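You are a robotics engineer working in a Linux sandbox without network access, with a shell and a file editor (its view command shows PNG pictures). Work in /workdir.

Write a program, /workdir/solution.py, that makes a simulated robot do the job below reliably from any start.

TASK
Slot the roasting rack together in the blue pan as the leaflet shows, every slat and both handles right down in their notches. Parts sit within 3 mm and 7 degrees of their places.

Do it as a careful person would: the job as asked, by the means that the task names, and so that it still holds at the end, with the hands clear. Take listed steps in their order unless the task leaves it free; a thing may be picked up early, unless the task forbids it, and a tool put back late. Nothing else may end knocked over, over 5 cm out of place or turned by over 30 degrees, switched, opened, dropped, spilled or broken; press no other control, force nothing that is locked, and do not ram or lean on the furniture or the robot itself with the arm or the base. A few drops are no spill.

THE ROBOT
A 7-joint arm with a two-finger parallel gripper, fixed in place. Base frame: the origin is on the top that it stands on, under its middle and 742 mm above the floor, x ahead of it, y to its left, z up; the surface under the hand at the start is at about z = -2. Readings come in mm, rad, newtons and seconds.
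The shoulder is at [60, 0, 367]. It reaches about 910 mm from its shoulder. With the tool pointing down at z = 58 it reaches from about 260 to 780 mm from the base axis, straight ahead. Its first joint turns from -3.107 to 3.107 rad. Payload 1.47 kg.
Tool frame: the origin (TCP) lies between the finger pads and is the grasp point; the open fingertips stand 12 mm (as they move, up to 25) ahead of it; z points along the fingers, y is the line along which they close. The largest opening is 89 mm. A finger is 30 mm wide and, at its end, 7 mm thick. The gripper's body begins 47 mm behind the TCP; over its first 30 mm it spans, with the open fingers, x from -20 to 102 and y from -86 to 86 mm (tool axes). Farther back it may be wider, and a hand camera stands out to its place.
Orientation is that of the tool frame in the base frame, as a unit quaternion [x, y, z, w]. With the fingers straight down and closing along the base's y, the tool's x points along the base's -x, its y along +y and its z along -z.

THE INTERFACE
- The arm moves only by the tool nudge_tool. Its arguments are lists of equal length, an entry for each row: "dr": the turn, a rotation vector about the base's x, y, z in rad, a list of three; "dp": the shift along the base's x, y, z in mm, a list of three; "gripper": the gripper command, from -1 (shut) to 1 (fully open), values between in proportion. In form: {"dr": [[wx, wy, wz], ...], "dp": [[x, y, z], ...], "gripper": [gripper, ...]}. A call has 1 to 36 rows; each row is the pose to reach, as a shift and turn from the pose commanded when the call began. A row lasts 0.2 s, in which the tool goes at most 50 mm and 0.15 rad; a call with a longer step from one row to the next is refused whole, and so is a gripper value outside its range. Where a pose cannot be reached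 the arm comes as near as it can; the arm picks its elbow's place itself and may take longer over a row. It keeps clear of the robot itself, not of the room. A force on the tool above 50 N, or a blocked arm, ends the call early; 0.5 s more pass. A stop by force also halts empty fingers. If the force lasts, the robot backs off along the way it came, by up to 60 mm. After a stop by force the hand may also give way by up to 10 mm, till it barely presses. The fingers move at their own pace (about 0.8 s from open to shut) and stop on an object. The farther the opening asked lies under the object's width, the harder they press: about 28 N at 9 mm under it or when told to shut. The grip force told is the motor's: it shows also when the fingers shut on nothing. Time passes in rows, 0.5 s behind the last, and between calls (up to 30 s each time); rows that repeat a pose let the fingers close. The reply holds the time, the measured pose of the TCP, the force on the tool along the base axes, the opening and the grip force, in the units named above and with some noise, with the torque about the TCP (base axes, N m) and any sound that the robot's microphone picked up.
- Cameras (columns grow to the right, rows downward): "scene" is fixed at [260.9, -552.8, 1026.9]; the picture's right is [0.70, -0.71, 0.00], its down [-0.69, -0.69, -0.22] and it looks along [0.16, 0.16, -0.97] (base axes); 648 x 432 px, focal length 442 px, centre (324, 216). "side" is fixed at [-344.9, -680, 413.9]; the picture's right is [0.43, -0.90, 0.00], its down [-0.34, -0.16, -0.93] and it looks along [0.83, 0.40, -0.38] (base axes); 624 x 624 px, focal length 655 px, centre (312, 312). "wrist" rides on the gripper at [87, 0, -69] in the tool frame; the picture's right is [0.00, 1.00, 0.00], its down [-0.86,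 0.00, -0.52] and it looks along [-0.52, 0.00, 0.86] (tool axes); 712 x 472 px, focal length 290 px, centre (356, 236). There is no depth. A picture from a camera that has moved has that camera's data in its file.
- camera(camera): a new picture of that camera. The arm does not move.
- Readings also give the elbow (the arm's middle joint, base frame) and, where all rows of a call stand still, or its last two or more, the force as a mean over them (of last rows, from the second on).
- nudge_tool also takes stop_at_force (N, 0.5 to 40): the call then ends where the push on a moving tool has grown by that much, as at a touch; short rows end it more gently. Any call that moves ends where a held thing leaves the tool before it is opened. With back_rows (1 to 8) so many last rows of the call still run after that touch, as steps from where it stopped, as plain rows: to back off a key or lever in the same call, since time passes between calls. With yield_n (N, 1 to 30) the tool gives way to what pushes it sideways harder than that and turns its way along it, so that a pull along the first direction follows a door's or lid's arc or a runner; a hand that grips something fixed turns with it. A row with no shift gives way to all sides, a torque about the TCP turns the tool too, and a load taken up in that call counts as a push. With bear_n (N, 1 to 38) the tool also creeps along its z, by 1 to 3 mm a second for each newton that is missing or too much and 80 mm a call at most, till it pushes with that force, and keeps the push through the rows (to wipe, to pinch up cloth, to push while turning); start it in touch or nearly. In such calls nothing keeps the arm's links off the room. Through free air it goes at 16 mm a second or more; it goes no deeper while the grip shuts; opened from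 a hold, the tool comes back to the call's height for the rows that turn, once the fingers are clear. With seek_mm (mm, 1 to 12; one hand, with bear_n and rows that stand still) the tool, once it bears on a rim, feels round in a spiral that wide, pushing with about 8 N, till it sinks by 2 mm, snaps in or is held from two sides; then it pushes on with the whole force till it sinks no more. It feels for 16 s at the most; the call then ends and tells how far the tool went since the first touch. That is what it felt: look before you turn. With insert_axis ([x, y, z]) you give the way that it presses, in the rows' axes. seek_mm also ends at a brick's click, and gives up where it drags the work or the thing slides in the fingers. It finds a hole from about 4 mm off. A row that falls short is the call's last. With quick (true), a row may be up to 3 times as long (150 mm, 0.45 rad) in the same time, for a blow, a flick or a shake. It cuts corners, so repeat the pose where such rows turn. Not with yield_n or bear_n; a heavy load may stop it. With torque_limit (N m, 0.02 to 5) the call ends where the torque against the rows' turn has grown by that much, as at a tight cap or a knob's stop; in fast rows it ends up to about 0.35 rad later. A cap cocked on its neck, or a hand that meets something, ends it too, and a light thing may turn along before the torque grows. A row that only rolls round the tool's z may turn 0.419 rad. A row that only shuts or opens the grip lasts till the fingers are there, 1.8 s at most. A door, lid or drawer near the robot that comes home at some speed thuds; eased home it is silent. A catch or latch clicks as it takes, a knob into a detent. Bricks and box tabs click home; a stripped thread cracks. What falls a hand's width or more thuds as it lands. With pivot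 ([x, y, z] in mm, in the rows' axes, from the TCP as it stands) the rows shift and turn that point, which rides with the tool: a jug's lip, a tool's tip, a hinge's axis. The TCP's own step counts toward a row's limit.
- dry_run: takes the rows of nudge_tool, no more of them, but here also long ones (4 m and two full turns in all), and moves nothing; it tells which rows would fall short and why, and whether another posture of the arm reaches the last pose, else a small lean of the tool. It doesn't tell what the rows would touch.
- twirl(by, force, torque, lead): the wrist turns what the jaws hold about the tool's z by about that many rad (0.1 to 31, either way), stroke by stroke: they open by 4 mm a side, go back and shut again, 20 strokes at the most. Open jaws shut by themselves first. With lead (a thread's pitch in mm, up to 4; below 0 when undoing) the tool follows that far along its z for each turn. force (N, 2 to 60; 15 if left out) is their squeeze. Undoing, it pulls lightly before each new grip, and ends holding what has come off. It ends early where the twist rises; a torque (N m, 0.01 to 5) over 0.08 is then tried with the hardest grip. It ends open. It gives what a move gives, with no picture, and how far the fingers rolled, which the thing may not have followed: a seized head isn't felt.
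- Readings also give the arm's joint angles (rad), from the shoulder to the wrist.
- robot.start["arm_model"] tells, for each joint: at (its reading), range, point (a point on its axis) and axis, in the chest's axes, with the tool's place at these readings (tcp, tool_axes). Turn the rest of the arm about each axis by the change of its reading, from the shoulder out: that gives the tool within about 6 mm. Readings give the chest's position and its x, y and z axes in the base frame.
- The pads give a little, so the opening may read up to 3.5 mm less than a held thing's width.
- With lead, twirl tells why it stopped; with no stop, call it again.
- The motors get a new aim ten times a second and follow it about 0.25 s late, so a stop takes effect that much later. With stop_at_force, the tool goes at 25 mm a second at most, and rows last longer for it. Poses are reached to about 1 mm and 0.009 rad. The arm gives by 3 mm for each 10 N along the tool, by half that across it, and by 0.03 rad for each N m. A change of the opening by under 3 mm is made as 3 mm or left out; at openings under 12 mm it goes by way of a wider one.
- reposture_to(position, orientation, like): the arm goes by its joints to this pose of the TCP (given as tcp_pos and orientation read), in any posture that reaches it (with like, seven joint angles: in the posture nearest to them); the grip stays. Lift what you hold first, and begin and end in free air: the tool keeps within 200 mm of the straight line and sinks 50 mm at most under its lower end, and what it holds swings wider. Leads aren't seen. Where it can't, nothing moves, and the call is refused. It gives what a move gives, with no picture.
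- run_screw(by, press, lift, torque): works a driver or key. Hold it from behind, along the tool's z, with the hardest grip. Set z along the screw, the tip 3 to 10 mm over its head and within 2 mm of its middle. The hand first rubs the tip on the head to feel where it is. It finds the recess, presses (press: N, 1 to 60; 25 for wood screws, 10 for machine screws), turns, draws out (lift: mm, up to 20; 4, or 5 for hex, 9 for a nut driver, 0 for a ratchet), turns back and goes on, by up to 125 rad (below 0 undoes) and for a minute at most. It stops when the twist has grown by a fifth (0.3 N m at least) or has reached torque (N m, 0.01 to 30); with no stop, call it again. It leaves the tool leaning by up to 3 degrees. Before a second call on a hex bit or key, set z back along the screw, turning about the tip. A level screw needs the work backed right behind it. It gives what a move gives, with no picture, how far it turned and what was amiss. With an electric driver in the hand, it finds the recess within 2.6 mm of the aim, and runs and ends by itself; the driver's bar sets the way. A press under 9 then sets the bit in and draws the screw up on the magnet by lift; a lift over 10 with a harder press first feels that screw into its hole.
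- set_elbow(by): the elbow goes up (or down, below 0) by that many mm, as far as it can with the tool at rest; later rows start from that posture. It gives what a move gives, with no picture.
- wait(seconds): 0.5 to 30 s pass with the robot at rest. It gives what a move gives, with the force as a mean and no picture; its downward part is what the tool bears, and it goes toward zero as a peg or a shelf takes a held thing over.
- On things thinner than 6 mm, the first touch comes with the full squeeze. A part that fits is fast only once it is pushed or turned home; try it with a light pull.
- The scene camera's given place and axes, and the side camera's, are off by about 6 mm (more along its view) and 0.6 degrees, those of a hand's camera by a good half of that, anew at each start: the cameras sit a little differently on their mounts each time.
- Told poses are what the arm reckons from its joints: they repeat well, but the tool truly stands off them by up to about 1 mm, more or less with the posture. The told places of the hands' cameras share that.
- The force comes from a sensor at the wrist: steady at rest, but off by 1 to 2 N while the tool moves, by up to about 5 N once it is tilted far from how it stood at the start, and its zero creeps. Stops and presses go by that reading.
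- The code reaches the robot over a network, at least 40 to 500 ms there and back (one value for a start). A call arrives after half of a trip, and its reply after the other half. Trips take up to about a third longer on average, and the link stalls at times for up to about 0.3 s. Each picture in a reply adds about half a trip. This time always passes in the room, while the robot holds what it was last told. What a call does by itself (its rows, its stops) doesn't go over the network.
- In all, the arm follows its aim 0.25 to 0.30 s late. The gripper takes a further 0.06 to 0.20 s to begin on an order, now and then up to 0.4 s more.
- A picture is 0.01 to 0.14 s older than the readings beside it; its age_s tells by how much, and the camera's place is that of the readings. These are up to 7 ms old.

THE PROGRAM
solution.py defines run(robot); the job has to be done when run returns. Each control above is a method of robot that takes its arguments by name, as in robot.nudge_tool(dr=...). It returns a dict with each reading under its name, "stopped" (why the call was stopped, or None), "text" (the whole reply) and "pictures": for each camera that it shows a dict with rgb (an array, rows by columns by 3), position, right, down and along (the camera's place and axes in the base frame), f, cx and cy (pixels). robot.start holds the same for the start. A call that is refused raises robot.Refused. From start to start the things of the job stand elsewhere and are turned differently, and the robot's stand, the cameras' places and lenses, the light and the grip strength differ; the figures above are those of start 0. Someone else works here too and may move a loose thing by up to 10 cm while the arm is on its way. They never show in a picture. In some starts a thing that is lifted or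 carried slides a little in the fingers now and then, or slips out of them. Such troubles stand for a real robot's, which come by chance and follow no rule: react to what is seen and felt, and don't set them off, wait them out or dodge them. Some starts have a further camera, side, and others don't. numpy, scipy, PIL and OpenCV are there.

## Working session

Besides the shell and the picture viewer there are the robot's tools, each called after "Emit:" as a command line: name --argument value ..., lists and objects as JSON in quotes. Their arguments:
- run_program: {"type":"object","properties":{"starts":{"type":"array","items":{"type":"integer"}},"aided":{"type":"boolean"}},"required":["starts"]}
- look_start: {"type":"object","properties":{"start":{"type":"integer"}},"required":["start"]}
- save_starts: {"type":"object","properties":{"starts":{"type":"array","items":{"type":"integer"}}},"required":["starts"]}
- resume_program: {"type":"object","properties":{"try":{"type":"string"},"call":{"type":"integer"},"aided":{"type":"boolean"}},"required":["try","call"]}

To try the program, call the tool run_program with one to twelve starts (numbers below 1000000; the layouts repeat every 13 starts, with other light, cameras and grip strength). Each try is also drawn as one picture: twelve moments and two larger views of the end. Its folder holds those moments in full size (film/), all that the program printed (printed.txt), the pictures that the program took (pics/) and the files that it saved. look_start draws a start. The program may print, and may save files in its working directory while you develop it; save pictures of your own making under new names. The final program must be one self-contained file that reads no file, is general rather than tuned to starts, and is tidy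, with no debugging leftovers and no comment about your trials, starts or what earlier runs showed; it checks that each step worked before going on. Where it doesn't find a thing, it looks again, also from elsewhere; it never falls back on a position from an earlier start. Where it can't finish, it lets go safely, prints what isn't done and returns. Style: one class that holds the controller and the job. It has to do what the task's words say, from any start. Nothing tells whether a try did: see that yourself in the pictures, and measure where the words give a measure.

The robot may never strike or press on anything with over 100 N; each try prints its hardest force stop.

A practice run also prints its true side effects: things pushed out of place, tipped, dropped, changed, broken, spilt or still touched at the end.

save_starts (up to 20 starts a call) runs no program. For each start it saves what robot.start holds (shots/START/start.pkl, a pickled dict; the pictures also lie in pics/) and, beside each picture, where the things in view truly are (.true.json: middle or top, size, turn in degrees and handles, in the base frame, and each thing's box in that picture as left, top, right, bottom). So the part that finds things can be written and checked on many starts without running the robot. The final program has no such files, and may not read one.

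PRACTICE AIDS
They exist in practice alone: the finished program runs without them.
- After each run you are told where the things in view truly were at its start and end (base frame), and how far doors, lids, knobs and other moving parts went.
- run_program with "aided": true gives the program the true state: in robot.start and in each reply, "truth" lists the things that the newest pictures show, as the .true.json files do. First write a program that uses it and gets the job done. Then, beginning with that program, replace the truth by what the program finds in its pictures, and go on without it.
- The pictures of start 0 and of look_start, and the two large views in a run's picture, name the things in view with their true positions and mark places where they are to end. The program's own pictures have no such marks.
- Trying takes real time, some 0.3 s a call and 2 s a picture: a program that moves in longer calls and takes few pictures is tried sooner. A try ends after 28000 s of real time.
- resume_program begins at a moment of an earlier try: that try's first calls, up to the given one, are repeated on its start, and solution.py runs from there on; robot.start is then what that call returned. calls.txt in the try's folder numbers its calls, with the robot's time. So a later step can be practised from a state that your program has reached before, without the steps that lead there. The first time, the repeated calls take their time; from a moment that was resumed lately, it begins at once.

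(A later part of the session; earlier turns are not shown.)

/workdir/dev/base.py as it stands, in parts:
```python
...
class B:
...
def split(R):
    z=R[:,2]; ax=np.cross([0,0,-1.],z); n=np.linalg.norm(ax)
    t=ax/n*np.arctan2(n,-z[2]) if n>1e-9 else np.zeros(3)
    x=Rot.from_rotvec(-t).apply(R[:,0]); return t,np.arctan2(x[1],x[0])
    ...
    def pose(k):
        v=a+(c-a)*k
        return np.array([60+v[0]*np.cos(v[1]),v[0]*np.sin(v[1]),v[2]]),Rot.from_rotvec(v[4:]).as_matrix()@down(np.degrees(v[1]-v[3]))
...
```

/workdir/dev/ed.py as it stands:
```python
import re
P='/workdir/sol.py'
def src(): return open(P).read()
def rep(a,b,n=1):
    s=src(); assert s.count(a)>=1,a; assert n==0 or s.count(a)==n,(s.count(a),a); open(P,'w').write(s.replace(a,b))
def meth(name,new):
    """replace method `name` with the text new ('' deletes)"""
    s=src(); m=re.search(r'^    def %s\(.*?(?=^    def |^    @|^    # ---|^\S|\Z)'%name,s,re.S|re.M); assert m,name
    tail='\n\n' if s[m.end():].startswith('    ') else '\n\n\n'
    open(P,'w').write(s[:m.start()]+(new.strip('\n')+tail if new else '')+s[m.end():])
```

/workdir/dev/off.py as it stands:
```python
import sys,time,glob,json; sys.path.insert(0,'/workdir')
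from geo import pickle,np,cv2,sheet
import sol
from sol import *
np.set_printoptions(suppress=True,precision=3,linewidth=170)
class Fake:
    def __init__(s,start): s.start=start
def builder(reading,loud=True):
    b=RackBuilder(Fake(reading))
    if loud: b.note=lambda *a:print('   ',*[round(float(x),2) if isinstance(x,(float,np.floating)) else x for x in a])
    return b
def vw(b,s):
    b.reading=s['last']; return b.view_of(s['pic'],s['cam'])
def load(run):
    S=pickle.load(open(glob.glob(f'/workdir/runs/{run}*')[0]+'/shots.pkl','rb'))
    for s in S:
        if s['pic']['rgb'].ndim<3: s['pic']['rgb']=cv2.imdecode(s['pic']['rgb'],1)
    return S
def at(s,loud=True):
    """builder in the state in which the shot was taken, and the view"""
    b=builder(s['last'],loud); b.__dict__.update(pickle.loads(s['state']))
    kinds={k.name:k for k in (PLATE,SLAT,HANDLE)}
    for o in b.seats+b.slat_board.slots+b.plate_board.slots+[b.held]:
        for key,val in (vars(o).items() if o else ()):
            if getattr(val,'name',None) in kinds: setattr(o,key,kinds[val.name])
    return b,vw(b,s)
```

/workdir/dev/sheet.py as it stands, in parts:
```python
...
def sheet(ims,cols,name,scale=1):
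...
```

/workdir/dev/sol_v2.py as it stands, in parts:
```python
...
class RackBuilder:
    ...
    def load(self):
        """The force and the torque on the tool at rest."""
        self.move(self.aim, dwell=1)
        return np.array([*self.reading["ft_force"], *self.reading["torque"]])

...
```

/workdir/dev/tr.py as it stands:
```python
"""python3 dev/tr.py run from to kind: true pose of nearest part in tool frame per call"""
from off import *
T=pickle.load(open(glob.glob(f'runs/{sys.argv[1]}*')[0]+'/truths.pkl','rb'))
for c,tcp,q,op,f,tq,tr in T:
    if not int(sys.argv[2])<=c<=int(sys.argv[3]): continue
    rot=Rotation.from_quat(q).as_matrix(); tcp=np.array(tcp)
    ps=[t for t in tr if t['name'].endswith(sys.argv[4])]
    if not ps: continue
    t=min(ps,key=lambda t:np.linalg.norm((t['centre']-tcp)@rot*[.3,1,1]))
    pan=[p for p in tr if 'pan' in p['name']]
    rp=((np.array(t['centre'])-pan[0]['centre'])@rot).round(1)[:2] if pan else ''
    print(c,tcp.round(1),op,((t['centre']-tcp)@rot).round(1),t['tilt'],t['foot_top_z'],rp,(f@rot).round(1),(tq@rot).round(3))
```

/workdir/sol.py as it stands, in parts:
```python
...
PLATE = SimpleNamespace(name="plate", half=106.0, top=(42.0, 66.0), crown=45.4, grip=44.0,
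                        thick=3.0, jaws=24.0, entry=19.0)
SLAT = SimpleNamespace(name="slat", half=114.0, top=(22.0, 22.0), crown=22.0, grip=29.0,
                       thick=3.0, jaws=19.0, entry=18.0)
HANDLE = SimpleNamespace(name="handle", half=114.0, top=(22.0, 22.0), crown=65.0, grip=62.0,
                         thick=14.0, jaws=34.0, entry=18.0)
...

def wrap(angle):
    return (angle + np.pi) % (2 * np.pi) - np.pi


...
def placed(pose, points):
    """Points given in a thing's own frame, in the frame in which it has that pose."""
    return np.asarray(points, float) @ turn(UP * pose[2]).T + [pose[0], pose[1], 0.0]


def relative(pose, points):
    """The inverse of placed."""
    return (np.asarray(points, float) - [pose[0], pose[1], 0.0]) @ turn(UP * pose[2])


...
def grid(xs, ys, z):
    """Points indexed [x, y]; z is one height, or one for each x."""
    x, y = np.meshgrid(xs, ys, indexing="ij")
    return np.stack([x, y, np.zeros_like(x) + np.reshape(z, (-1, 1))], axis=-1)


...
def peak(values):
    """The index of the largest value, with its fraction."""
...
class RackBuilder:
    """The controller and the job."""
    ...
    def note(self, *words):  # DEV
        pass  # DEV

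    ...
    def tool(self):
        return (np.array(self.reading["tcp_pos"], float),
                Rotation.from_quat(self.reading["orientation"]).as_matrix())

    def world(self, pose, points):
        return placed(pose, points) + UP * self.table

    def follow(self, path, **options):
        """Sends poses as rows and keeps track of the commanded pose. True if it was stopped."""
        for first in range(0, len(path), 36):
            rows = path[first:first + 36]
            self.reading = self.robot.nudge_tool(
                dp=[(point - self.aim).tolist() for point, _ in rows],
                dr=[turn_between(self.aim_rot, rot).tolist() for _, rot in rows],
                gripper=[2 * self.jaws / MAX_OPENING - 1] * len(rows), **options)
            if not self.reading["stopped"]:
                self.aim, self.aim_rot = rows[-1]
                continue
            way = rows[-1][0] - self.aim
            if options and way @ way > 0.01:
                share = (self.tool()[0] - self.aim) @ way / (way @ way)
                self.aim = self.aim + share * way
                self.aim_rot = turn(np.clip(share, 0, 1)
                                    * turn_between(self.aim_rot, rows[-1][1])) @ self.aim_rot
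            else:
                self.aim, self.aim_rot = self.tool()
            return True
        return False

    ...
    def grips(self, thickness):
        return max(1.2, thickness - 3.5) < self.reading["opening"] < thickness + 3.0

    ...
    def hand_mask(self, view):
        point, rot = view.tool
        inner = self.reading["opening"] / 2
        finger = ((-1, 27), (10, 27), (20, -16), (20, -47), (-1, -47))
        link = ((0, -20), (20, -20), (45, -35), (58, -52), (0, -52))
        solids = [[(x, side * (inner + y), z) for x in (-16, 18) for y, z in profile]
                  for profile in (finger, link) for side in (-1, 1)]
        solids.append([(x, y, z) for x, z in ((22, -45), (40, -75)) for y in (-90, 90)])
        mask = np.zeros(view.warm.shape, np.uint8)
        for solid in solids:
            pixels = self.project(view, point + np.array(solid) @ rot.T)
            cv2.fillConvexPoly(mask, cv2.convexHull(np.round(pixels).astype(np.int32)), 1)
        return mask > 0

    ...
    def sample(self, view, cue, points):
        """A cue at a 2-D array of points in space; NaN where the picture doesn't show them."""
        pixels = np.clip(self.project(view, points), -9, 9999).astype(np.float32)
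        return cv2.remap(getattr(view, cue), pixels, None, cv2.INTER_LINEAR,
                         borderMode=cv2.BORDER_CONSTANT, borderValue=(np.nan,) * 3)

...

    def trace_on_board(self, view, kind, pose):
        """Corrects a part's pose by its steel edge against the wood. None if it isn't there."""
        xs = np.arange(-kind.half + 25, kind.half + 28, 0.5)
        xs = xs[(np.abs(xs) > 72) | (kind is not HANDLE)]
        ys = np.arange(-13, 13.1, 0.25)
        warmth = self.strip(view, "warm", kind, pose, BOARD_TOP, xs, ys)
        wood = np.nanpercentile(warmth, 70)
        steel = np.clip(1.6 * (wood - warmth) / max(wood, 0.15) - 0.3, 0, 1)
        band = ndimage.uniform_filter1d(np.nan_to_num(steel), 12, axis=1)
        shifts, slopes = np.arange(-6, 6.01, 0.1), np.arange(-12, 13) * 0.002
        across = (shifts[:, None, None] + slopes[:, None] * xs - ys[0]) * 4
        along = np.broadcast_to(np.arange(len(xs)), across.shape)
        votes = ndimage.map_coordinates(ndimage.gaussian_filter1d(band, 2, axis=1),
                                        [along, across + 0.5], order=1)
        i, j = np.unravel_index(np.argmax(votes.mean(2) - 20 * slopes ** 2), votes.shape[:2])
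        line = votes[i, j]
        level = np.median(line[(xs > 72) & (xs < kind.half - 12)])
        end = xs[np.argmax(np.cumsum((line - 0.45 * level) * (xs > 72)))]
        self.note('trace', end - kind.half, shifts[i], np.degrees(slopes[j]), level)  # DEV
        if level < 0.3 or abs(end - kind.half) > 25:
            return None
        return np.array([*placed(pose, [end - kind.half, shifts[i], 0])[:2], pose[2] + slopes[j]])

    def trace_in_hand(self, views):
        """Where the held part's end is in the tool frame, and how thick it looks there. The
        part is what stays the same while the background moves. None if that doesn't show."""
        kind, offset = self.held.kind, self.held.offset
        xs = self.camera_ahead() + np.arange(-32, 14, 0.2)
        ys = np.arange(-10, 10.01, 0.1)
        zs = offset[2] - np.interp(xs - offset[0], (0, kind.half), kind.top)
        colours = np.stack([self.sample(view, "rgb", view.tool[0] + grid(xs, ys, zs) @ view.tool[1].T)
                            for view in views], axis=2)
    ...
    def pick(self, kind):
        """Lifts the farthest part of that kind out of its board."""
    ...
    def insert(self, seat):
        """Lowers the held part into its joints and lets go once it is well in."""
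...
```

```bash
cd /workdir
python3 - <<'E'
import pickle
T=pickle.load(open('runs/009_start2/truths.pkl','rb'))
for t in T[-1][-1]:
    if 'slat' in t['name']: print(t)
E
sed -n '/=== PART/,$p' runs/009_start7/log.txt | head -32 | cut -c1-120; ls runs/009_start2/film
```

```text
{'name': 'steel slat', 'centre': [345.0, -280.0, 39.0], 'size': [228.0, 3.0, 22.0], 'yaw': 75.0, 'tilt': 0, 'foot_top_z': [28.0, 50.0]}
{'name': 'steel slat', 'centre': [321.0, -274.0, 44.0], 'size': [228.0, 3.0, 22.0], 'yaw': 75.0, 'tilt': 0, 'foot_top_z': [33.0, 55.0]}
{'name': 'steel slat', 'centre': [368.0, -286.0, 44.0], 'size': [228.0, 3.0, 22.0], 'yaw': 75.0, 'tilt': 0, 'foot_top_z': [33.0, 55.0]}
{'name': 'steel slat', 'centre': [298.0, -268.0, 50.0], 'size': [228.0, 3.0, 22.0], 'yaw': 75.0, 'tilt': 0, 'foot_top_z': [39.0, 61.0]}
{'name': 'steel slat', 'centre': [271.0, -551.0, 19.0], 'size': [228.0, 3.0, 22.0], 'yaw': 175.0, 'tilt': 122, 'foot_top_z': [12.0, 26.0]}
{'name': 'steel slat', 'centre': [276.0, -509.0, 23.0], 'size': [228.0, 3.0, 22.0], 'yaw': 175.0, 'tilt': 0, 'foot_top_z': [12.0, 34.0]}
{'name': 'steel slat', 'centre': [278.0, -478.0, 23.0], 'size': [228.0, 3.0, 22.0], 'yaw': 175.0, 'tilt': 0, 'foot_top_z': [12.0, 34.0]}
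{'name': 'slat board', 'centre': [270.0, -570.0, 10.0], 'size': [235.0, 260.0, 20.0], 'yaw': 85.0, 'tilt': 0, 'foot_top_z': [0.0, 20.0]}
  86  140.7 === PART 0 plate
  88  145.2 LOOK 17 sight_part wrist
  88  145.2 find plate board [256.01 287.26 1.15] 0.92
  88  145.2 trace 21.00 -0.60 0.34 0.86
  91  150.6 grip 2.70 [-1.10 -0.20 1.40] [-0.52 -0.10 -0.20]
  92  150.6 LOOK 18 pick wrist
  94  152.6 TRUE in hand [66.47 0.43 28.19 13.00] 2.70
  95  155.5 LOOK 19 line_up wrist
  96  155.5 TRUE SHIFT [66.09 -0.28 32.39 17.00] 2.70
  97  156.7 TRUE SHIFT [67.84 -0.09 26.23 11.00] 2.70
  98  158.1 LOOK 20 line_up wrist
 100  159.3 TRUE SHIFT [67.05 0.04 23.03 8.00] 2.70
 101  160.4 LOOK 21 line_up wrist
 101  160.4 rim [428.46 36.36 2.43 -2.93] [33 42] 90 0.30
 101  160.4 inhand -15.56 1.40 2.21 19.64 0.00
 103  161.7 TRUE SHIFT [66.04 0.50 8.07 3.00] 2.70
 104  164.5 hover [-0.34 0.15 23.90] [0.05 -0.10 -0.30]
 105  164.5 TRUE SHIFT [65.79 0.44 5.52 6.00] 2.70
 105  165.8 ease 20.70 [0.04 -0.56 0.10] [0.01 0.02 -0.05]
 106  165.8 TRUE SHIFT [64.69 0.08 3.42 7.00] 2.70
 106  167.1 ease 17.60 [-0.52 -0.74 0.00] [-0.02 0.03 -0.06]
 108  168.0 TRUE SHIFT [64.63 -0.13 1.12 9.00] 2.70
 108  169.3 ease 14.30 [-0.23 -0.73 0.00] [0.01 0.02 -0.08]
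 110  171.6 ease 11.10 [0.20 -0.84 0.20] [-0.00 0.04 -0.08]
 112  172.5 TRUE SHIFT [63.39 -0.07 -2.47 11.00] 2.70
 112  173.8 ease 8.00 [0.14 -0.91 0.10] [-0.03 0.03 -0.09]
 114  176.0 ease 7.20 [-1.58 -2.10 -8.99] [0.02 -0.11 -0.09]
 116  178.3 ease 7.20 [-2.02 -1.07 -10.89] [0.04 -0.19 0.09]
 118  180.5 ease 7.20 [-1.43 -1.59 -13.79] [0.01 -0.25 0.01]
 119  180.5 TRUE SHIFT [64.61 -0.55 1.27 8.00] 2.70
 120  182.2 TRUE SHIFT [66.19 0.39 8.75 3.00] 2.70
 121  183.9 LOOK 22 line_up wrist
00_0s.png
01_23s.png
02_38s.png
03_64s.png
04_82s.png
05_110s.png
06_133s.png
07_164s.png
08_194s.png
09_242s.png
10_283s.png
11_336s.png
```

```bash
cd /workdir && rm -f v/*; grep "plan\|slid\|find plate\|hold" runs/009_start7/log.txt | cut -c1-120 | head -20; python3 - <<'E'
import sys; sys.path.insert(0,'dev')
from off import *
S=load('009_start2'); a=[s for s in S if s['tag']=='sight_part'][-1]['pic']['rgb']; b=[s for s in S if s['tag']=='line_up'][-2]['pic']['rgb']
S=load('009_start4'); c=[s for s in S if s['tag']=='stands_upright'][-1]['pic']['rgb']; d=[s for s in S if s['tag']=='inspect'][-1]['pic']['rgb']
sheet([a,b,c,d],2,'v/a.png')
E
```

```text
  16   29.2 find plate board [700.46 -142.66 3.98] 0.31
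  16   29.2 find plate board [288.46 265.34 1.17] 0.93
  20   42.0 find plate board [289.46 260.34 1.16] 0.89
  20   42.0 plan [-57.06 48.78 -70.91 37.42 -25.45 45.92]
  22   43.8 find plate board [289.46 261.34 1.16] 0.89
  22   43.8 slide plate board [266.54 271.32 53.90] [241.09 316.25 53.90] [[0.00 -0.00 0.00] -0.24] 3.00
  26   50.3 hold 3.30 [1.60 -1.20 0.10]
  27   53.5 slid 3.30 [4.70 -4.50 0.10] [-0.01 -0.21 0.09] [0.11 1.85 0.40]
  32   58.7 find plate board [256.01 289.26 1.15] 0.87
  32   58.7 slide plate board [233.19 299.48 53.90] [241.09 316.25 53.90] [[0.00 -0.00 0.00] -0.10] 3.00
  36   65.2 hold 3.30 [1.80 -0.80 0.00]
  37   66.9 slid 2.70 [0.00 -0.10 0.00] [0.06 -0.03 -0.01] [1.61 3.15 -0.10]
  42   72.2 find plate board [256.01 289.26 1.15] 0.84
  42   72.2 slide plate board [233.19 299.48 53.90] [241.09 316.25 53.90] [[0.00 -0.00 0.00] -0.10] 3.00
  46   78.7 hold 2.70 [2.10 -1.10 0.00]
  47   80.5 slid 2.70 [0.10 -0.50 0.00] [-0.01 0.00 -0.04] [1.61 4.05 -0.30]
  52   85.6 find plate board [257.01 289.26 1.16] 0.84
  52   85.6 slide plate board [234.09 299.25 53.90] [241.09 316.25 53.90] [[0.00 -0.00 0.00] -0.12] 3.00
  56   92.1 hold 2.70 [-0.30 0.50 -0.10]
  57   93.8 slid 2.70 [0.30 0.10 -0.10] [-0.03 0.01 -0.01] [1.81 3.75 -0.50]
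```

View /workdir/v/a.png

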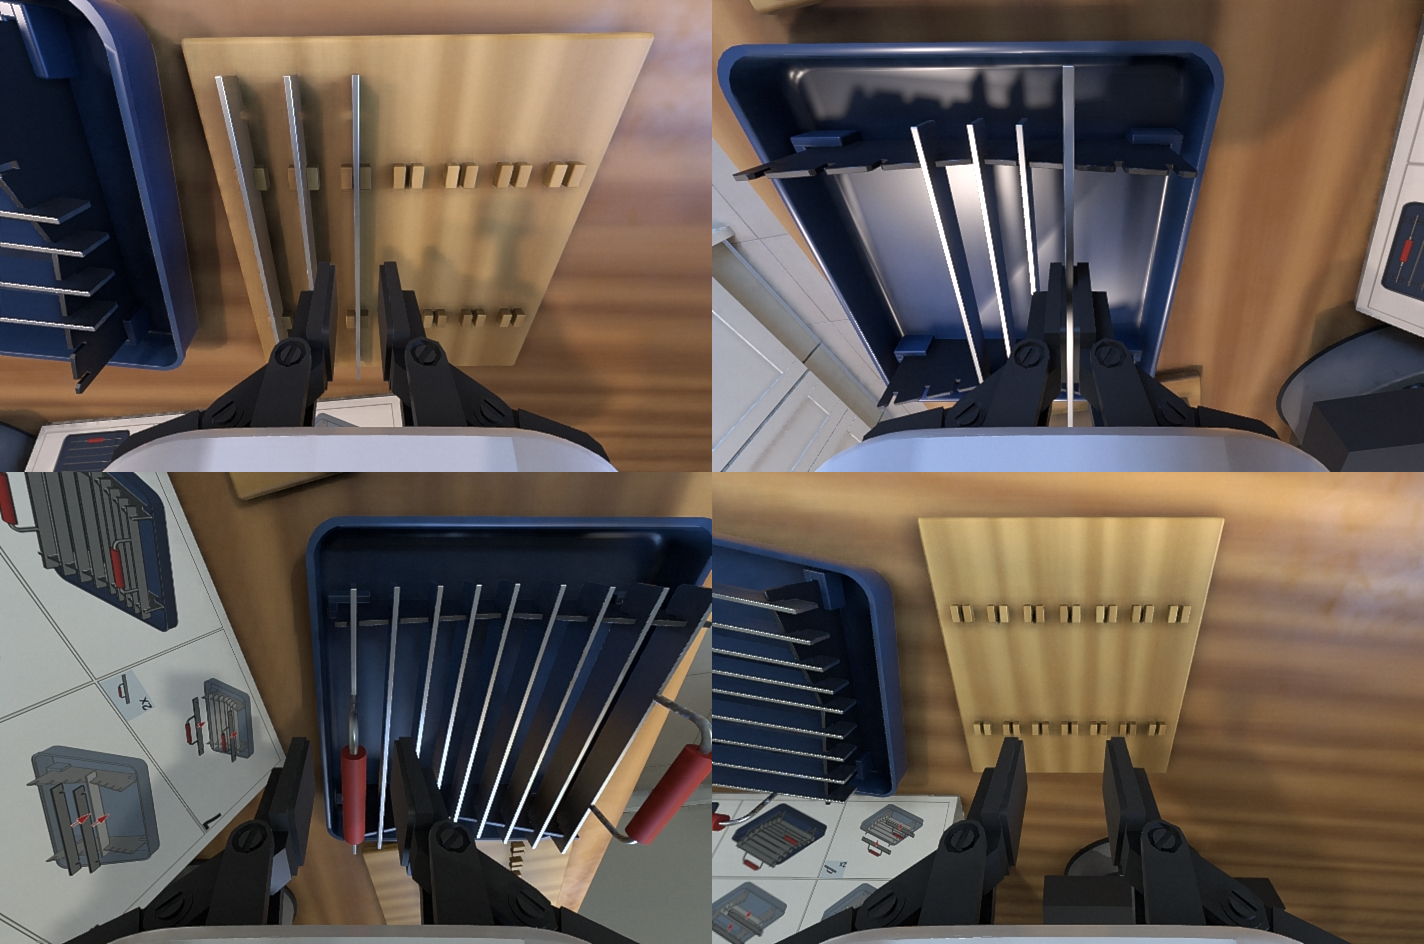

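```bash
cd /workdir
python3 dev/tr.py 009_start8 84 96 plate; grep "ease\|shove\|hover" runs/009_start4/log.txt | head -12 | cut -c1-80; grep -h "upright\|pressed" runs/009_start{8,1,4}/log.txt | awk '{printf "%s %s; ", $3,$4}'; echo;  grep -h "slid \|hold" runs/009_start4/log.txt | tail -6 | cut -c1-100
```

```text
84 [ 260.1 -211.    68.5] 2.6 [ 0.9 -0.1 10.5] 1 [24.0, 91.0] [ -1.4 -96.6] [-0.2  0.1  2.1] [ 0.011  0.009 -0.01 ]
85 [ 260.3 -211.    64.6] 2.6 [ 1.7 -0.2 10.6] 0 [20.0, 87.0] [ -0.4 -96.7] [0.4 0.3 1.5] [-0.008 -0.07   0.   ]
86 [ 260.2 -211.3   60.9] 2.6 [ 1.8 -0.5 10.9] 3 [11.0, 88.0] [ -0.5 -96.7] [0.7 0.3 0.3] [ 0.015 -0.133  0.04 ]
87 [ 261.3 -211.    60.6] 3.3 [ 1.7 -0.2 10.6] 3 [11.0, 88.0] [  0.1 -96.8] [-5.6  1.8 -1.2] [-0.049 -0.074  0.1  ]
88 [ 261.4 -210.9   60.6] 3.3 [ 1.6 -0.1 10.6] 3 [11.0, 88.0] [  0.1 -96.8] [-2.5  1.8  1.8] [-0.019 -0.078  0.12 ]
89 [ 261.5 -211.1   58.1] 3.3 [ 2.5 -0.4 11.1] 5 [5.0, 89.0] [  1.  -96.9] [-3.1  1.2 -3.3] [-0.01 -0.17  0.09]
90 [ 261.7 -211.1   56.9] 3.3 [ 2.3 -0.4 10.9] 5 [3.0, 89.0] [  1.3 -96.9] [0.1 0.8 0.4] [ 0.047 -0.116  0.09 ]
91 [ 261.4 -211.4   56.2] 3.3 [ 2.7  0.3 11.2] 6 [1.0, 89.0] [  1.5 -95.9] [-1.1 -0.1 -4.2] [ 0.064 -0.138  0.08 ]
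92 [ 261.4 -211.4   56.2] 3.3 [ 2.7  0.3 11.2] 6 [1.0, 89.0] [  1.5 -95.9] [-1.5 -0.3 -3.4] [0.012 0.019 0.07 ]
93 [ 261.3 -211.7   56.2] 3.3 [ 2.7 -0.  11.2] 6 [1.0, 89.0] [  1.5 -95.9] [-2.6 -0.9 -9.8] [ 0.11  -0.094  0.1  ]
94 [ 261.3 -211.6   56.2] 2.6 [ 2.7  0.1 11.2] 6 [1.0, 89.0] [  1.3 -95.9] [-1.6 -0.5 -8.6] [0.092 0.009 0.02 ]
95 [ 261.3 -211.6   56.2] 2.6 [ 2.7  0.1 11.2] 6 [1.0, 89.0] [  1.3 -95.9] [-1.6 -0.5 -8.6] [ 0.098 -0.022  0.05 ]
96 [ 261.3 -211.5   56.2] 3.3 [ 2.7  0.1 11.2] 6 [1.0, 89.0] [  1.2 -95.8] [-0.2  0.4 -8.1] [ 0.067 -0.109 -0.15 ]
  74  123.9 hover [-0.02 -0.77 23.90] [0.00 0.00 0.17]
  75  125.1 ease 20.30 [-2.33 0.58 -1.10] [-0.00 0.25 -0.02]
  75  125.1 !! shove 222.83
  78  128.6 ease 16.30 [1.06 0.70 1.70] [0.01 0.12 -0.03]
  80  130.7 ease 12.70 [1.30 0.86 1.00] [-0.02 0.09 -0.03]
  82  132.8 ease 9.10 [-0.20 -1.49 0.90] [0.07 0.09 -0.03]
  84  134.8 ease 6.20 [1.53 0.51 -0.40] [-0.04 -0.08 -0.03]
  86  136.9 ease 5.20 [-0.49 1.61 -7.30] [-0.08 -0.11 -0.03]
  88  138.9 ease 5.20 [-1.77 0.85 -9.50] [-0.08 -0.12 0.01]
  90  141.0 ease 5.20 [-1.81 1.16 -9.70] [-0.02 -0.06 0.01]
  92  143.0 ease 5.20 [-0.16 0.73 -8.50] [-0.05 -0.09 0.00]
 116  172.8 hover [0.85 0.24 22.70] [-0.02 -0.16 -0.18]
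pressed 0.30; pressed 0.10; pressed -0.70; pressed -0.53; pressed -0.63; pressed 0.14; pressed -0.56; pressed 0.11; pressed -0.59; pressed 0.38; LOOK 68; upright 1.29; pressed 0.28; LOOK 74; upright 1.39; pressed -0.10; pressed 0.00; pressed -0.70; pressed -0.73; pressed -0.53; pressed -0.66; pressed -0.56; pressed -0.69; pressed -0.59; pressed 0.08; LOOK 64; upright 0.20; pressed -0.02; LOOK 70; upright 0.00; pressed -0.40; pressed -0.60; pressed -0.60; pressed -0.83; pressed -0.43; pressed -0.16; pressed -0.66; pressed -0.49; pressed -0.39; pressed -0.12; LOOK 64; upright -0.40; pressed -0.12; LOOK 70; upright -0.80; 
 445  572.4 hold 14.00 [-0.20 0.20 0.20]
 446  580.2 slid 14.00 [-0.50 0.60 0.10] [-0.04 0.16 -0.11] [3.90 -0.48 0.00]
 457  597.4 hold 2.80 [-0.20 1.00 0.00]
 458  604.4 slid 3.20 [-9.10 0.90 3.40] [-0.05 0.12 0.44] [-1.04 -2.52 -0.20]
 469  624.4 hold 14.00 [0.00 0.60 0.00]
 470  631.2 slid 14.00 [0.30 -0.30 -0.30] [-0.11 0.02 0.19] [3.61 -1.17 0.70]
```

```bash
cd /workdir && sed -n '/PART 0/,/PART 1/p' runs/009_start8/log.txt | grep "rim\|inhand\|hover\|TRUE seat\|grip\|trace" | cut -c1-100; for s in 8 1 4 2 5; do echo -n "$s aside: "; grep inhand runs/009_start$s/log.txt | awk '{printf "%s ", $5}'; echo; grep -m2 " rim " runs/009_start$s/log.txt | tail -1 | cut -c12-100; grep "TRUE seat" runs/009_start$s/log.txt | tr -d '[]' | awk '{printf "%.1f,%.1f ", $5,$6}'; echo; done
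```

```text
  68  114.8 trace 0.00 -1.20 0.34 0.97
  71  120.7 grip 2.60 [0.00 1.80 0.80] [0.22 -0.25 -0.20]
  81  130.0 rim [248.69 -306.52 1.45 -3.28] [52 34] 88 0.17
  81  130.0 inhand -11.91 1.03 3.24 29.10 0.00
  84  133.8 hover [0.23 0.14 23.10] [0.11 -0.01 -0.08]
 106  155.4 rim [248.61 -306.81 1.45 -3.01] [48 35] 85 0.15
 106  155.4 inhand -11.91 0.30 2.95 31.61 0.00
 109  159.1 hover [-0.29 -0.04 23.10] [0.01 0.23 0.02]
 124  177.6 TRUE seat [-2.39 0.27 -0.60] 0 pan [2.39 -0.19]
8 aside: 1.03 0.30 0.94 0.94 0.96 0.91 0.89 0.98 0.94 0.96 0.47 0.19 
 rim [205.97 -386.87 1.47 -2.40 -0.76 1.59 -1.66 0.00 -0.01 0.01] [161 83] 248 0.11
-2.4,0.3 -2.0,-1.2 -0.6,-0.7 -1.2,-0.6 -0.9,-1.0 -0.9,-0.5 -0.3,-1.0 -1.2,-0.4 -1.6,-0.3 -0.9,-0.1 -1.0,-0.5 
1 aside: -0.25 0.15 -0.07 -0.13 -0.04 -0.07 -0.01 -0.16 -0.12 -0.46 -0.25 
 rim [280.71 -357.83 1.66 -4.60 1.65 4.63 -1.08 0.00 0.00 -0.00] [163 84] 248 0.08
-0.6,-0.9 -0.8,-1.6 -0.1,-0.1 -0.5,-0.1 0.0,0.1 -0.4,0.0 0.2,0.0 0.6,0.1 -0.9,-0.1 0.1,0.3 0.5,0.7 
4 aside: -0.05 0.14 -0.16 -0.25 -0.16 -0.13 -0.08 -0.21 -0.14 -0.81 -0.96 
 rim [430.44 -364.59 2.93 -4.10 1.93 5.67 -2.11 0.01 0.00 -0.00] [162 85] 247 0.09
-0.1,0.5 0.4,1.3 -1.2,-0.3 -0.9,0.3 -0.2,-0.8 -0.5,-0.4 -1.7,0.3 -1.3,-0.1 -0.7,-1.0 -0.9,-0.8 -0.8,0.6 
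2 aside: -0.37 -0.34 -0.49 -0.55 -0.46 -0.56 
 rim [325.10 -333.95 1.32 -0.10 -0.05 4.28 -9.69 0.00 -0.00 0.01] [140 149] 300 0.11
-0.6,0.4 -0.5,-0.0 0.3,1.2 0.0,0.9 0.5,0.4 -0.3,0.7 0.7,24.4 
5 aside: -0.69 -0.67 -0.74 -0.72 -0.71 
 rim [486.14 -314.03 1.84 -0.70 -1.25 -2.06 -0.10 -0.00 0.00 -0.01] [155 118] 273 0.07
-0.1,-0.1 0.6,0.7 0.6,0.5 0.5,0.3 0.4,0.8 0.8,-23.7 
```

```bash
cd /workdir && cat > dev/t.py <<'E'
from off import *
def centre(prof,ys):
    # mirror symmetry centre of gradient magnitude
    g=np.linalg.norm(ndimage.gaussian_filter1d(prof,1.5,axis=1,order=1),axis=2)
    c=sum(np.convolve(r,r) for r in g); return ys[0]+peak(c)/2*(ys[1]-ys[0])
for st in (8,1,4,2,5):
    S=load(f'009_start{st}'); out=[]
    for s in S:
        if s['tag']!='pick': continue
        b,v=at(s,False)
        if s['last']['opening']>5: continue
        k=PLATE if s['last']['tcp_pos'][2]-b.table>50 else SLAT
        v.rgb=s['pic']['rgb'].astype(np.float32); r=[]
        for xs,ys,zs in ((np.arange(60,90.),np.arange(-4,4,.05),None),(np.arange(20,30.),np.arange(-4,4,.05),None),(np.full(16,15.),np.arange(-13,13,.05),np.arange(7,23.)),(np.full(16,15.),np.arange(-25,25,.05),np.arange(-30,-14.)),(np.arange(-75,-55.),np.arange(-3.5,3.5,.05),None)):
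            if zs is None: zs=k.grip-np.interp(abs(xs),(0,k.half),k.top)
            r.append(centre(b.sample(v,'rgb',v.tool[0]+grid(xs,ys,zs)@v.tool[1].T),ys))
        if k is SLAT: out.append(r)
    print(st,'x75,x25,tip,knuckle,far',np.median(out,0),np.std(out,0),b.mount)
E
python3 dev/t.py
```

```text
Traceback (most recent call last):
  File "/workdir/dev/t.py", line 10, in <module>
    b,v=at(s,False)
        ~~^^^^^^^^^
  File "/workdir/dev/off.py", line 21, in at
    b=builder(s['last'],loud); b.__dict__.update(pickle.loads(s['state']))
  File "/workdir/dev/off.py", line 9, in builder
    b=RackBuilder(Fake(reading))
  File "/workdir/sol.py", line 166, in __init__
    picture = robot.start["pictures"]["wrist"]
              ~~~~~~~~~~~^^^^^^^^^^^^
KeyError: 'pictures'
```

```bash
cd /workdir && python3 - <<'E'
s=open('dev/off.py').read()
s=s.replace("    b=RackBuilder(Fake(reading))\n","    b=RackBuilder(Fake(reading if 'pictures' in reading else START0)); b.reading=reading\n").replace("class Fake:","START0=pickle.load(open('/workdir/shots/0/start.pkl','rb'))\nclass Fake:")
open('dev/off.py','w').write(s)
E
python3 dev/t.py
```

```text
8 x75,x25,tip,knuckle,far [ 0.937  0.409  0.457 -0.394 -0.395] [0.066 0.037 0.02  0.021 0.081] [-0.762  1.59  -1.657  0.003 -0.009  0.007]
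1 x75,x25,tip,knuckle,far [ 1.204  0.002 -0.081  0.069 -0.019] [0.01  0.616 1.726 0.086 0.057] [ 1.652  4.627 -1.083  0.001  0.003 -0.001]
4 x75,x25,tip,knuckle,far [ 1.058  0.    -0.032  0.501  0.467] [0.02  0.029 0.021 0.018 0.093] [ 1.934  5.667 -2.108  0.011  0.002 -0.002]
2 x75,x25,tip,knuckle,far [-0.508 -0.499 -0.481 -0.599 -0.467] [0.01  0.014 0.007 0.001 0.063] [-0.051  4.279 -9.692  0.005 -0.004  0.008]
5 x75,x25,tip,knuckle,far [-0.175 -0.633 -0.432 -1.886 -0.426] [0.685 0.003 0.006 0.002 0.715] [-1.251 -2.058 -0.098 -0.004  0.    -0.005]
```

```bash
cd /workdir && cat > dev/p.py <<'E'
from ed import *
rep('''def wrap(angle):''','''class Slipped(Unfinished):
    """The held part has left the fingers."""


def wrap(angle):''')
rep('''            if not self.reading["stopped"]:
                self.aim, self.aim_rot = rows[-1]
''','''            if self.held and not self.grips(self.held.thick):
                self.aim, self.aim_rot = self.tool()
                self.held = None
                raise Slipped("a part slipped out of the fingers")
            if not self.reading["stopped"]:
                self.aim, self.aim_rot = rows[-1]
''')
meth('strip','')
meth('trace_on_board','''
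    def trace(self, view, kind, pose, foot):
        """Finds an upright part near that pose by its steel edge against the wood. Tells how
        much farther its end is, how far it is to the left and how much it is turned."""
        xs = np.arange(-kind.half + 8, kind.half + 40, 0.5)
        xs = xs[np.abs(xs) > (72 if kind is HANDLE else 0)]
        ys = np.arange(-13, 13.1, 0.25)
        tops = foot + np.interp(np.abs(xs), (0, kind.half), kind.top)
        warmth = self.sample(view, "warm", self.world(pose, grid(xs, ys, tops)))
        wood = np.nanpercentile(warmth, 70)
        steel = np.clip(1.6 * (wood - warmth) / max(wood, 0.15) - 0.3, 0, 1)
        band = ndimage.uniform_filter1d(np.nan_to_num(steel), 13, axis=1)
        shifts, slopes = np.arange(-6, 6.01, 0.1), np.arange(-25, 26) * 0.001
        across = (shifts[:, None, None] + slopes[:, None] * xs - ys[0]) * 4
        along = np.broadcast_to(np.arange(len(xs)), across.shape)
        votes = ndimage.map_coordinates(ndimage.gaussian_filter1d(band, 2, axis=1),
                                        [along, across], order=1)
        i, j = np.unravel_index(np.argmax(votes.mean(2) - 20 * slopes ** 2), votes.shape[:2])
        line, left, right = (ndimage.map_coordinates(band, [along[i, j], across[i, j] + aside], order=1)
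                             for aside in (0, 20, -20))
        near = (xs > 72) & (xs < kind.half - 20)
        level = np.median(line[near])
        end = xs[np.argmax(np.cumsum((line - 0.45 * level) * (xs > 72)))] + 0.25
        self.note('trace', end - kind.half, shifts[i], np.degrees(slopes[j]), level, np.median(left[near]), np.median(right[near]))  # DEV
        if level < 0.3 + np.median(np.maximum(left, right)[near]):
            return None
        return np.array([end - kind.half, shifts[i], slopes[j]])
''')
meth('trace_in_hand','')
rep('''def relative(''','''def shifted(pose, change):
    """A pose moved and turned in its own frame."""
    return np.array([*placed(pose, [change[0], change[1], 0.0])[:2], pose[2] + change[2]])


def relative(''')
rep('''        finger = ((-1, 27), (10, 27), (20, -16), (20, -47), (-1, -47))
        link = ((0, -20), (20, -20), (45, -35), (58, -52), (0, -52))
''','''        finger = ((-1, 27), (10, 27), (20, -16), (20, -22), (-1, -16))
        link = ((3, -15), (20, -20), (45, -35), (58, -52), (3, -52))
''')
E
python3 dev/p.py; rm -f v/*; python3 - <<'E'
import sys; sys.path.insert(0,'dev')
from off import *
ims=[]
for st,k in ((8,0),(2,4),(4,-1)):
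    S=load(f'009_start{st}'); s=[s for s in S if s['tag']=='pick'][k]; b,v=at(s,False)
    im=(255*(s['pic']['rgb']/255.)**0.6).astype(np.uint8)[230:450,300:412]; m=np.isnan(v.warm)[230:450,300:412]
    im=cv2.resize(im,None,fx=3,fy=3,interpolation=cv2.INTER_CUBIC); m=cv2.resize(m.astype(np.uint8),None,fx=3,fy=3,interpolation=0)
    cs,_=cv2.findContours(m,cv2.RETR_LIST,cv2.CHAIN_APPROX_NONE); cv2.drawContours(im,cs,-1,(0,255,0),1); ims.append(im)
sheet(ims,3,'v/a.png')
E
```

```text
(no output)
```

View /workdir/v/a.png

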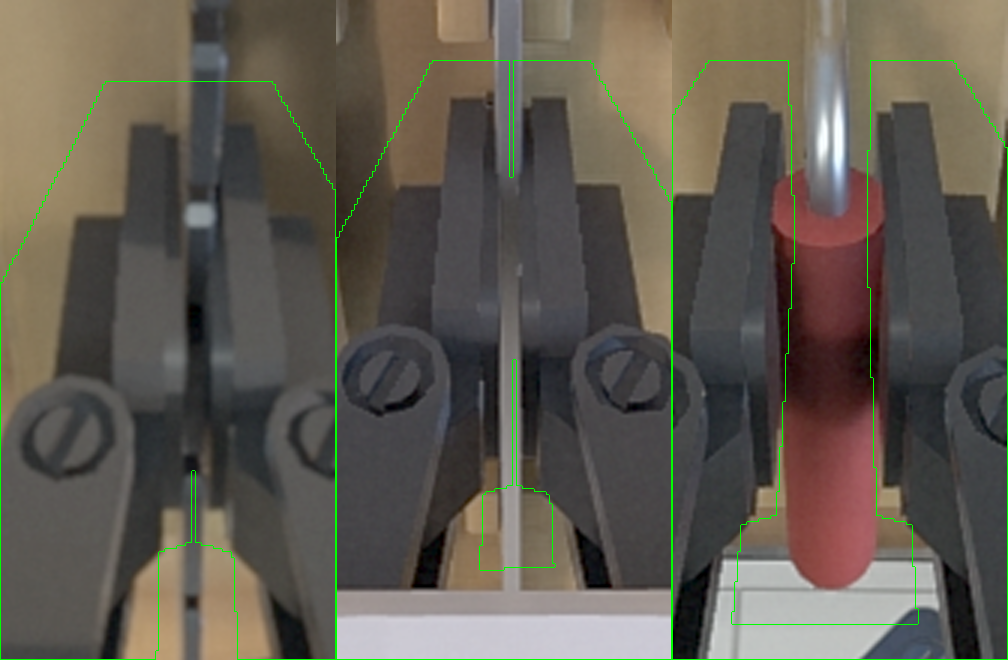

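```bash
cd /workdir && cat > dev/t.py <<'E'
from off import *
import re
def mid(b,v,xs,zs,reach):
    ys=np.arange(-reach,reach+.01,.05)
    w=b.sample(v,'warm',v.tool[0]+grid(xs,ys,zs)@v.tool[1].T)
    sl=ndimage.gaussian_filter1d(np.nanmedian(w,0),4,order=1,mode='nearest')
    l,r=ys[0]+.05*peak(-sl),ys[0]+.05*peak(sl); return (l+r)/2,r-l
E=[]
for st in (8,1,4,2,5):
    S=load(f'009_start{st}'); out=[]
    for s in S:
        if s['tag']!='pick': continue
        sol.RackBuilder.hand_mask=lambda s,v:np.zeros(v.warm.shape,bool)
        b,v=at(s,False)
        k=HANDLE if s['last']['opening']>5 else PLATE if s['last']['tcp_pos'][2]-b.table>50 else SLAT
        xs=np.arange(62,85.) if k is not PLATE else np.arange(76,92.)
        out.append([*mid(b,v,np.full(14,15.),np.arange(7,21.),19 if k is HANDLE else 12),*mid(b,v,xs,k.grip-np.interp(xs,(0,k.half),k.top),5)])
    out=np.array(out); print(st,out[0].round(2),out[1].round(2),np.median(out[2:9],0).round(2),out[2:9].std(0).round(2))
    T={t[0]:np.array(t[1]) for t in pickle.load(open(f'runs/009_start{st}/truths.pkl','rb'))}
    for l in open(f'runs/009_start{st}/log.txt'):
        if 'hover' in l:
            c=int(l.split()[0]); e=np.array(re.findall(r'-?\d+\.\d+',l.split('hover')[1]),float)[:3]; p=T[c]-e
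            E.append([(T[c+i]-p)[:2] for i in (-1,0,1,2)])
E=np.array(E); print(np.sqrt((E**2).mean((0,2))), [np.corrcoef(E[:,0].ravel(),E[:,i].ravel())[0,1].round(2) for i in (1,2,3)], np.sqrt(((E[:,3]+E[:,0])**2).mean()))
E
python3 dev/t.py
```

```text
8 [ 0.62 15.98  1.64  3.18] [ 0.59 15.75  1.27  3.06] [ 0.17 15.5   0.84  3.75] [0.06 0.09 0.08 0.11]
1 [ 0.37 16.42  0.02  3.02] [ 0.06 15.76  0.28  3.02] [-0.27 15.17 -0.09  3.27] [0.96 1.85 0.03 0.03]
4 [ 0.39 16.38  0.44  3.14] [ 0.12 15.86  0.27  2.97] [-2.73 10.22 -0.13  3.35] [1.14 2.46 0.03 0.03]
2 [-3.06 10.43  0.04  3.14] [-3.06 10.35 -0.15  2.95] [-3.21 10.2  -0.45  3.48] [0.04 0.09 0.01 0.05]
5 [-0.37 16.67 -0.41  3.16] [-0.52 16.35 -0.53  3.01] [-0.45 16.43 -0.72  3.48] [0.18 0.11 0.03 0.04]
[0.293 0.39  0.358 0.387] [np.float64(-0.43), np.float64(-0.48), np.float64(-0.42)] 0.37489554100664557
```

```bash
cd /workdir && cat > dev/t.py <<'E'
from off import *
def mid(b,v,xs,zs,width):
    ys=np.arange(-12,12.01,.05)
    w=b.sample(v,'rgb',v.tool[0]+grid(xs,ys,zs)@v.tool[1].T)[...,1]
    sl=ndimage.gaussian_filter1d(np.nanmedian(w,0),8,order=1,mode='nearest')
    n=int(width*10); sc=np.sqrt(np.maximum(np.roll(sl,-n),0)*np.maximum(-np.roll(sl,n),0))*(abs(ys)<3.5)
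    return ys[0]+.05*peak(sc),sc.max()*20
for st in (8,1,4,2,5,0):
    S=load(f'009_start{st}'); out=[]
    for s in [s for s in S if s['tag']=='pick'][:2]:
        sol.RackBuilder.hand_mask=lambda s,v:np.zeros(v.warm.shape,bool)
        b,v=at(s,False); k=PLATE
        xs=np.arange(76,92.)
        out.append([*mid(b,v,np.full(14,15.),np.arange(7,21.),16.3),*mid(b,v,xs,k.grip-np.interp(xs,(0,k.half),k.top),3)])
    print(st,*np.round(out,2))
E
python3 dev/t.py
```

```text
8 [ 0.33 11.36  0.77  9.22] [ 0.32 20.35  0.55 18.48]
1 [-1.75  1.47 -0.55 18.4 ] [-0.05 28.1  -0.03 34.68]
4 [-0.02  8.53  3.43 14.34] [ 0.04 24.71 -0.06 28.45]
2 [-1.42  2.79 -0.69 18.63] [-0.49 23.16 -0.62 29.09]
5 [-0.59  4.17 -1.06  7.51] [-0.64 17.31 -0.85 26.66]
0 [ 0.18  3.77 -0.48 14.11]
```

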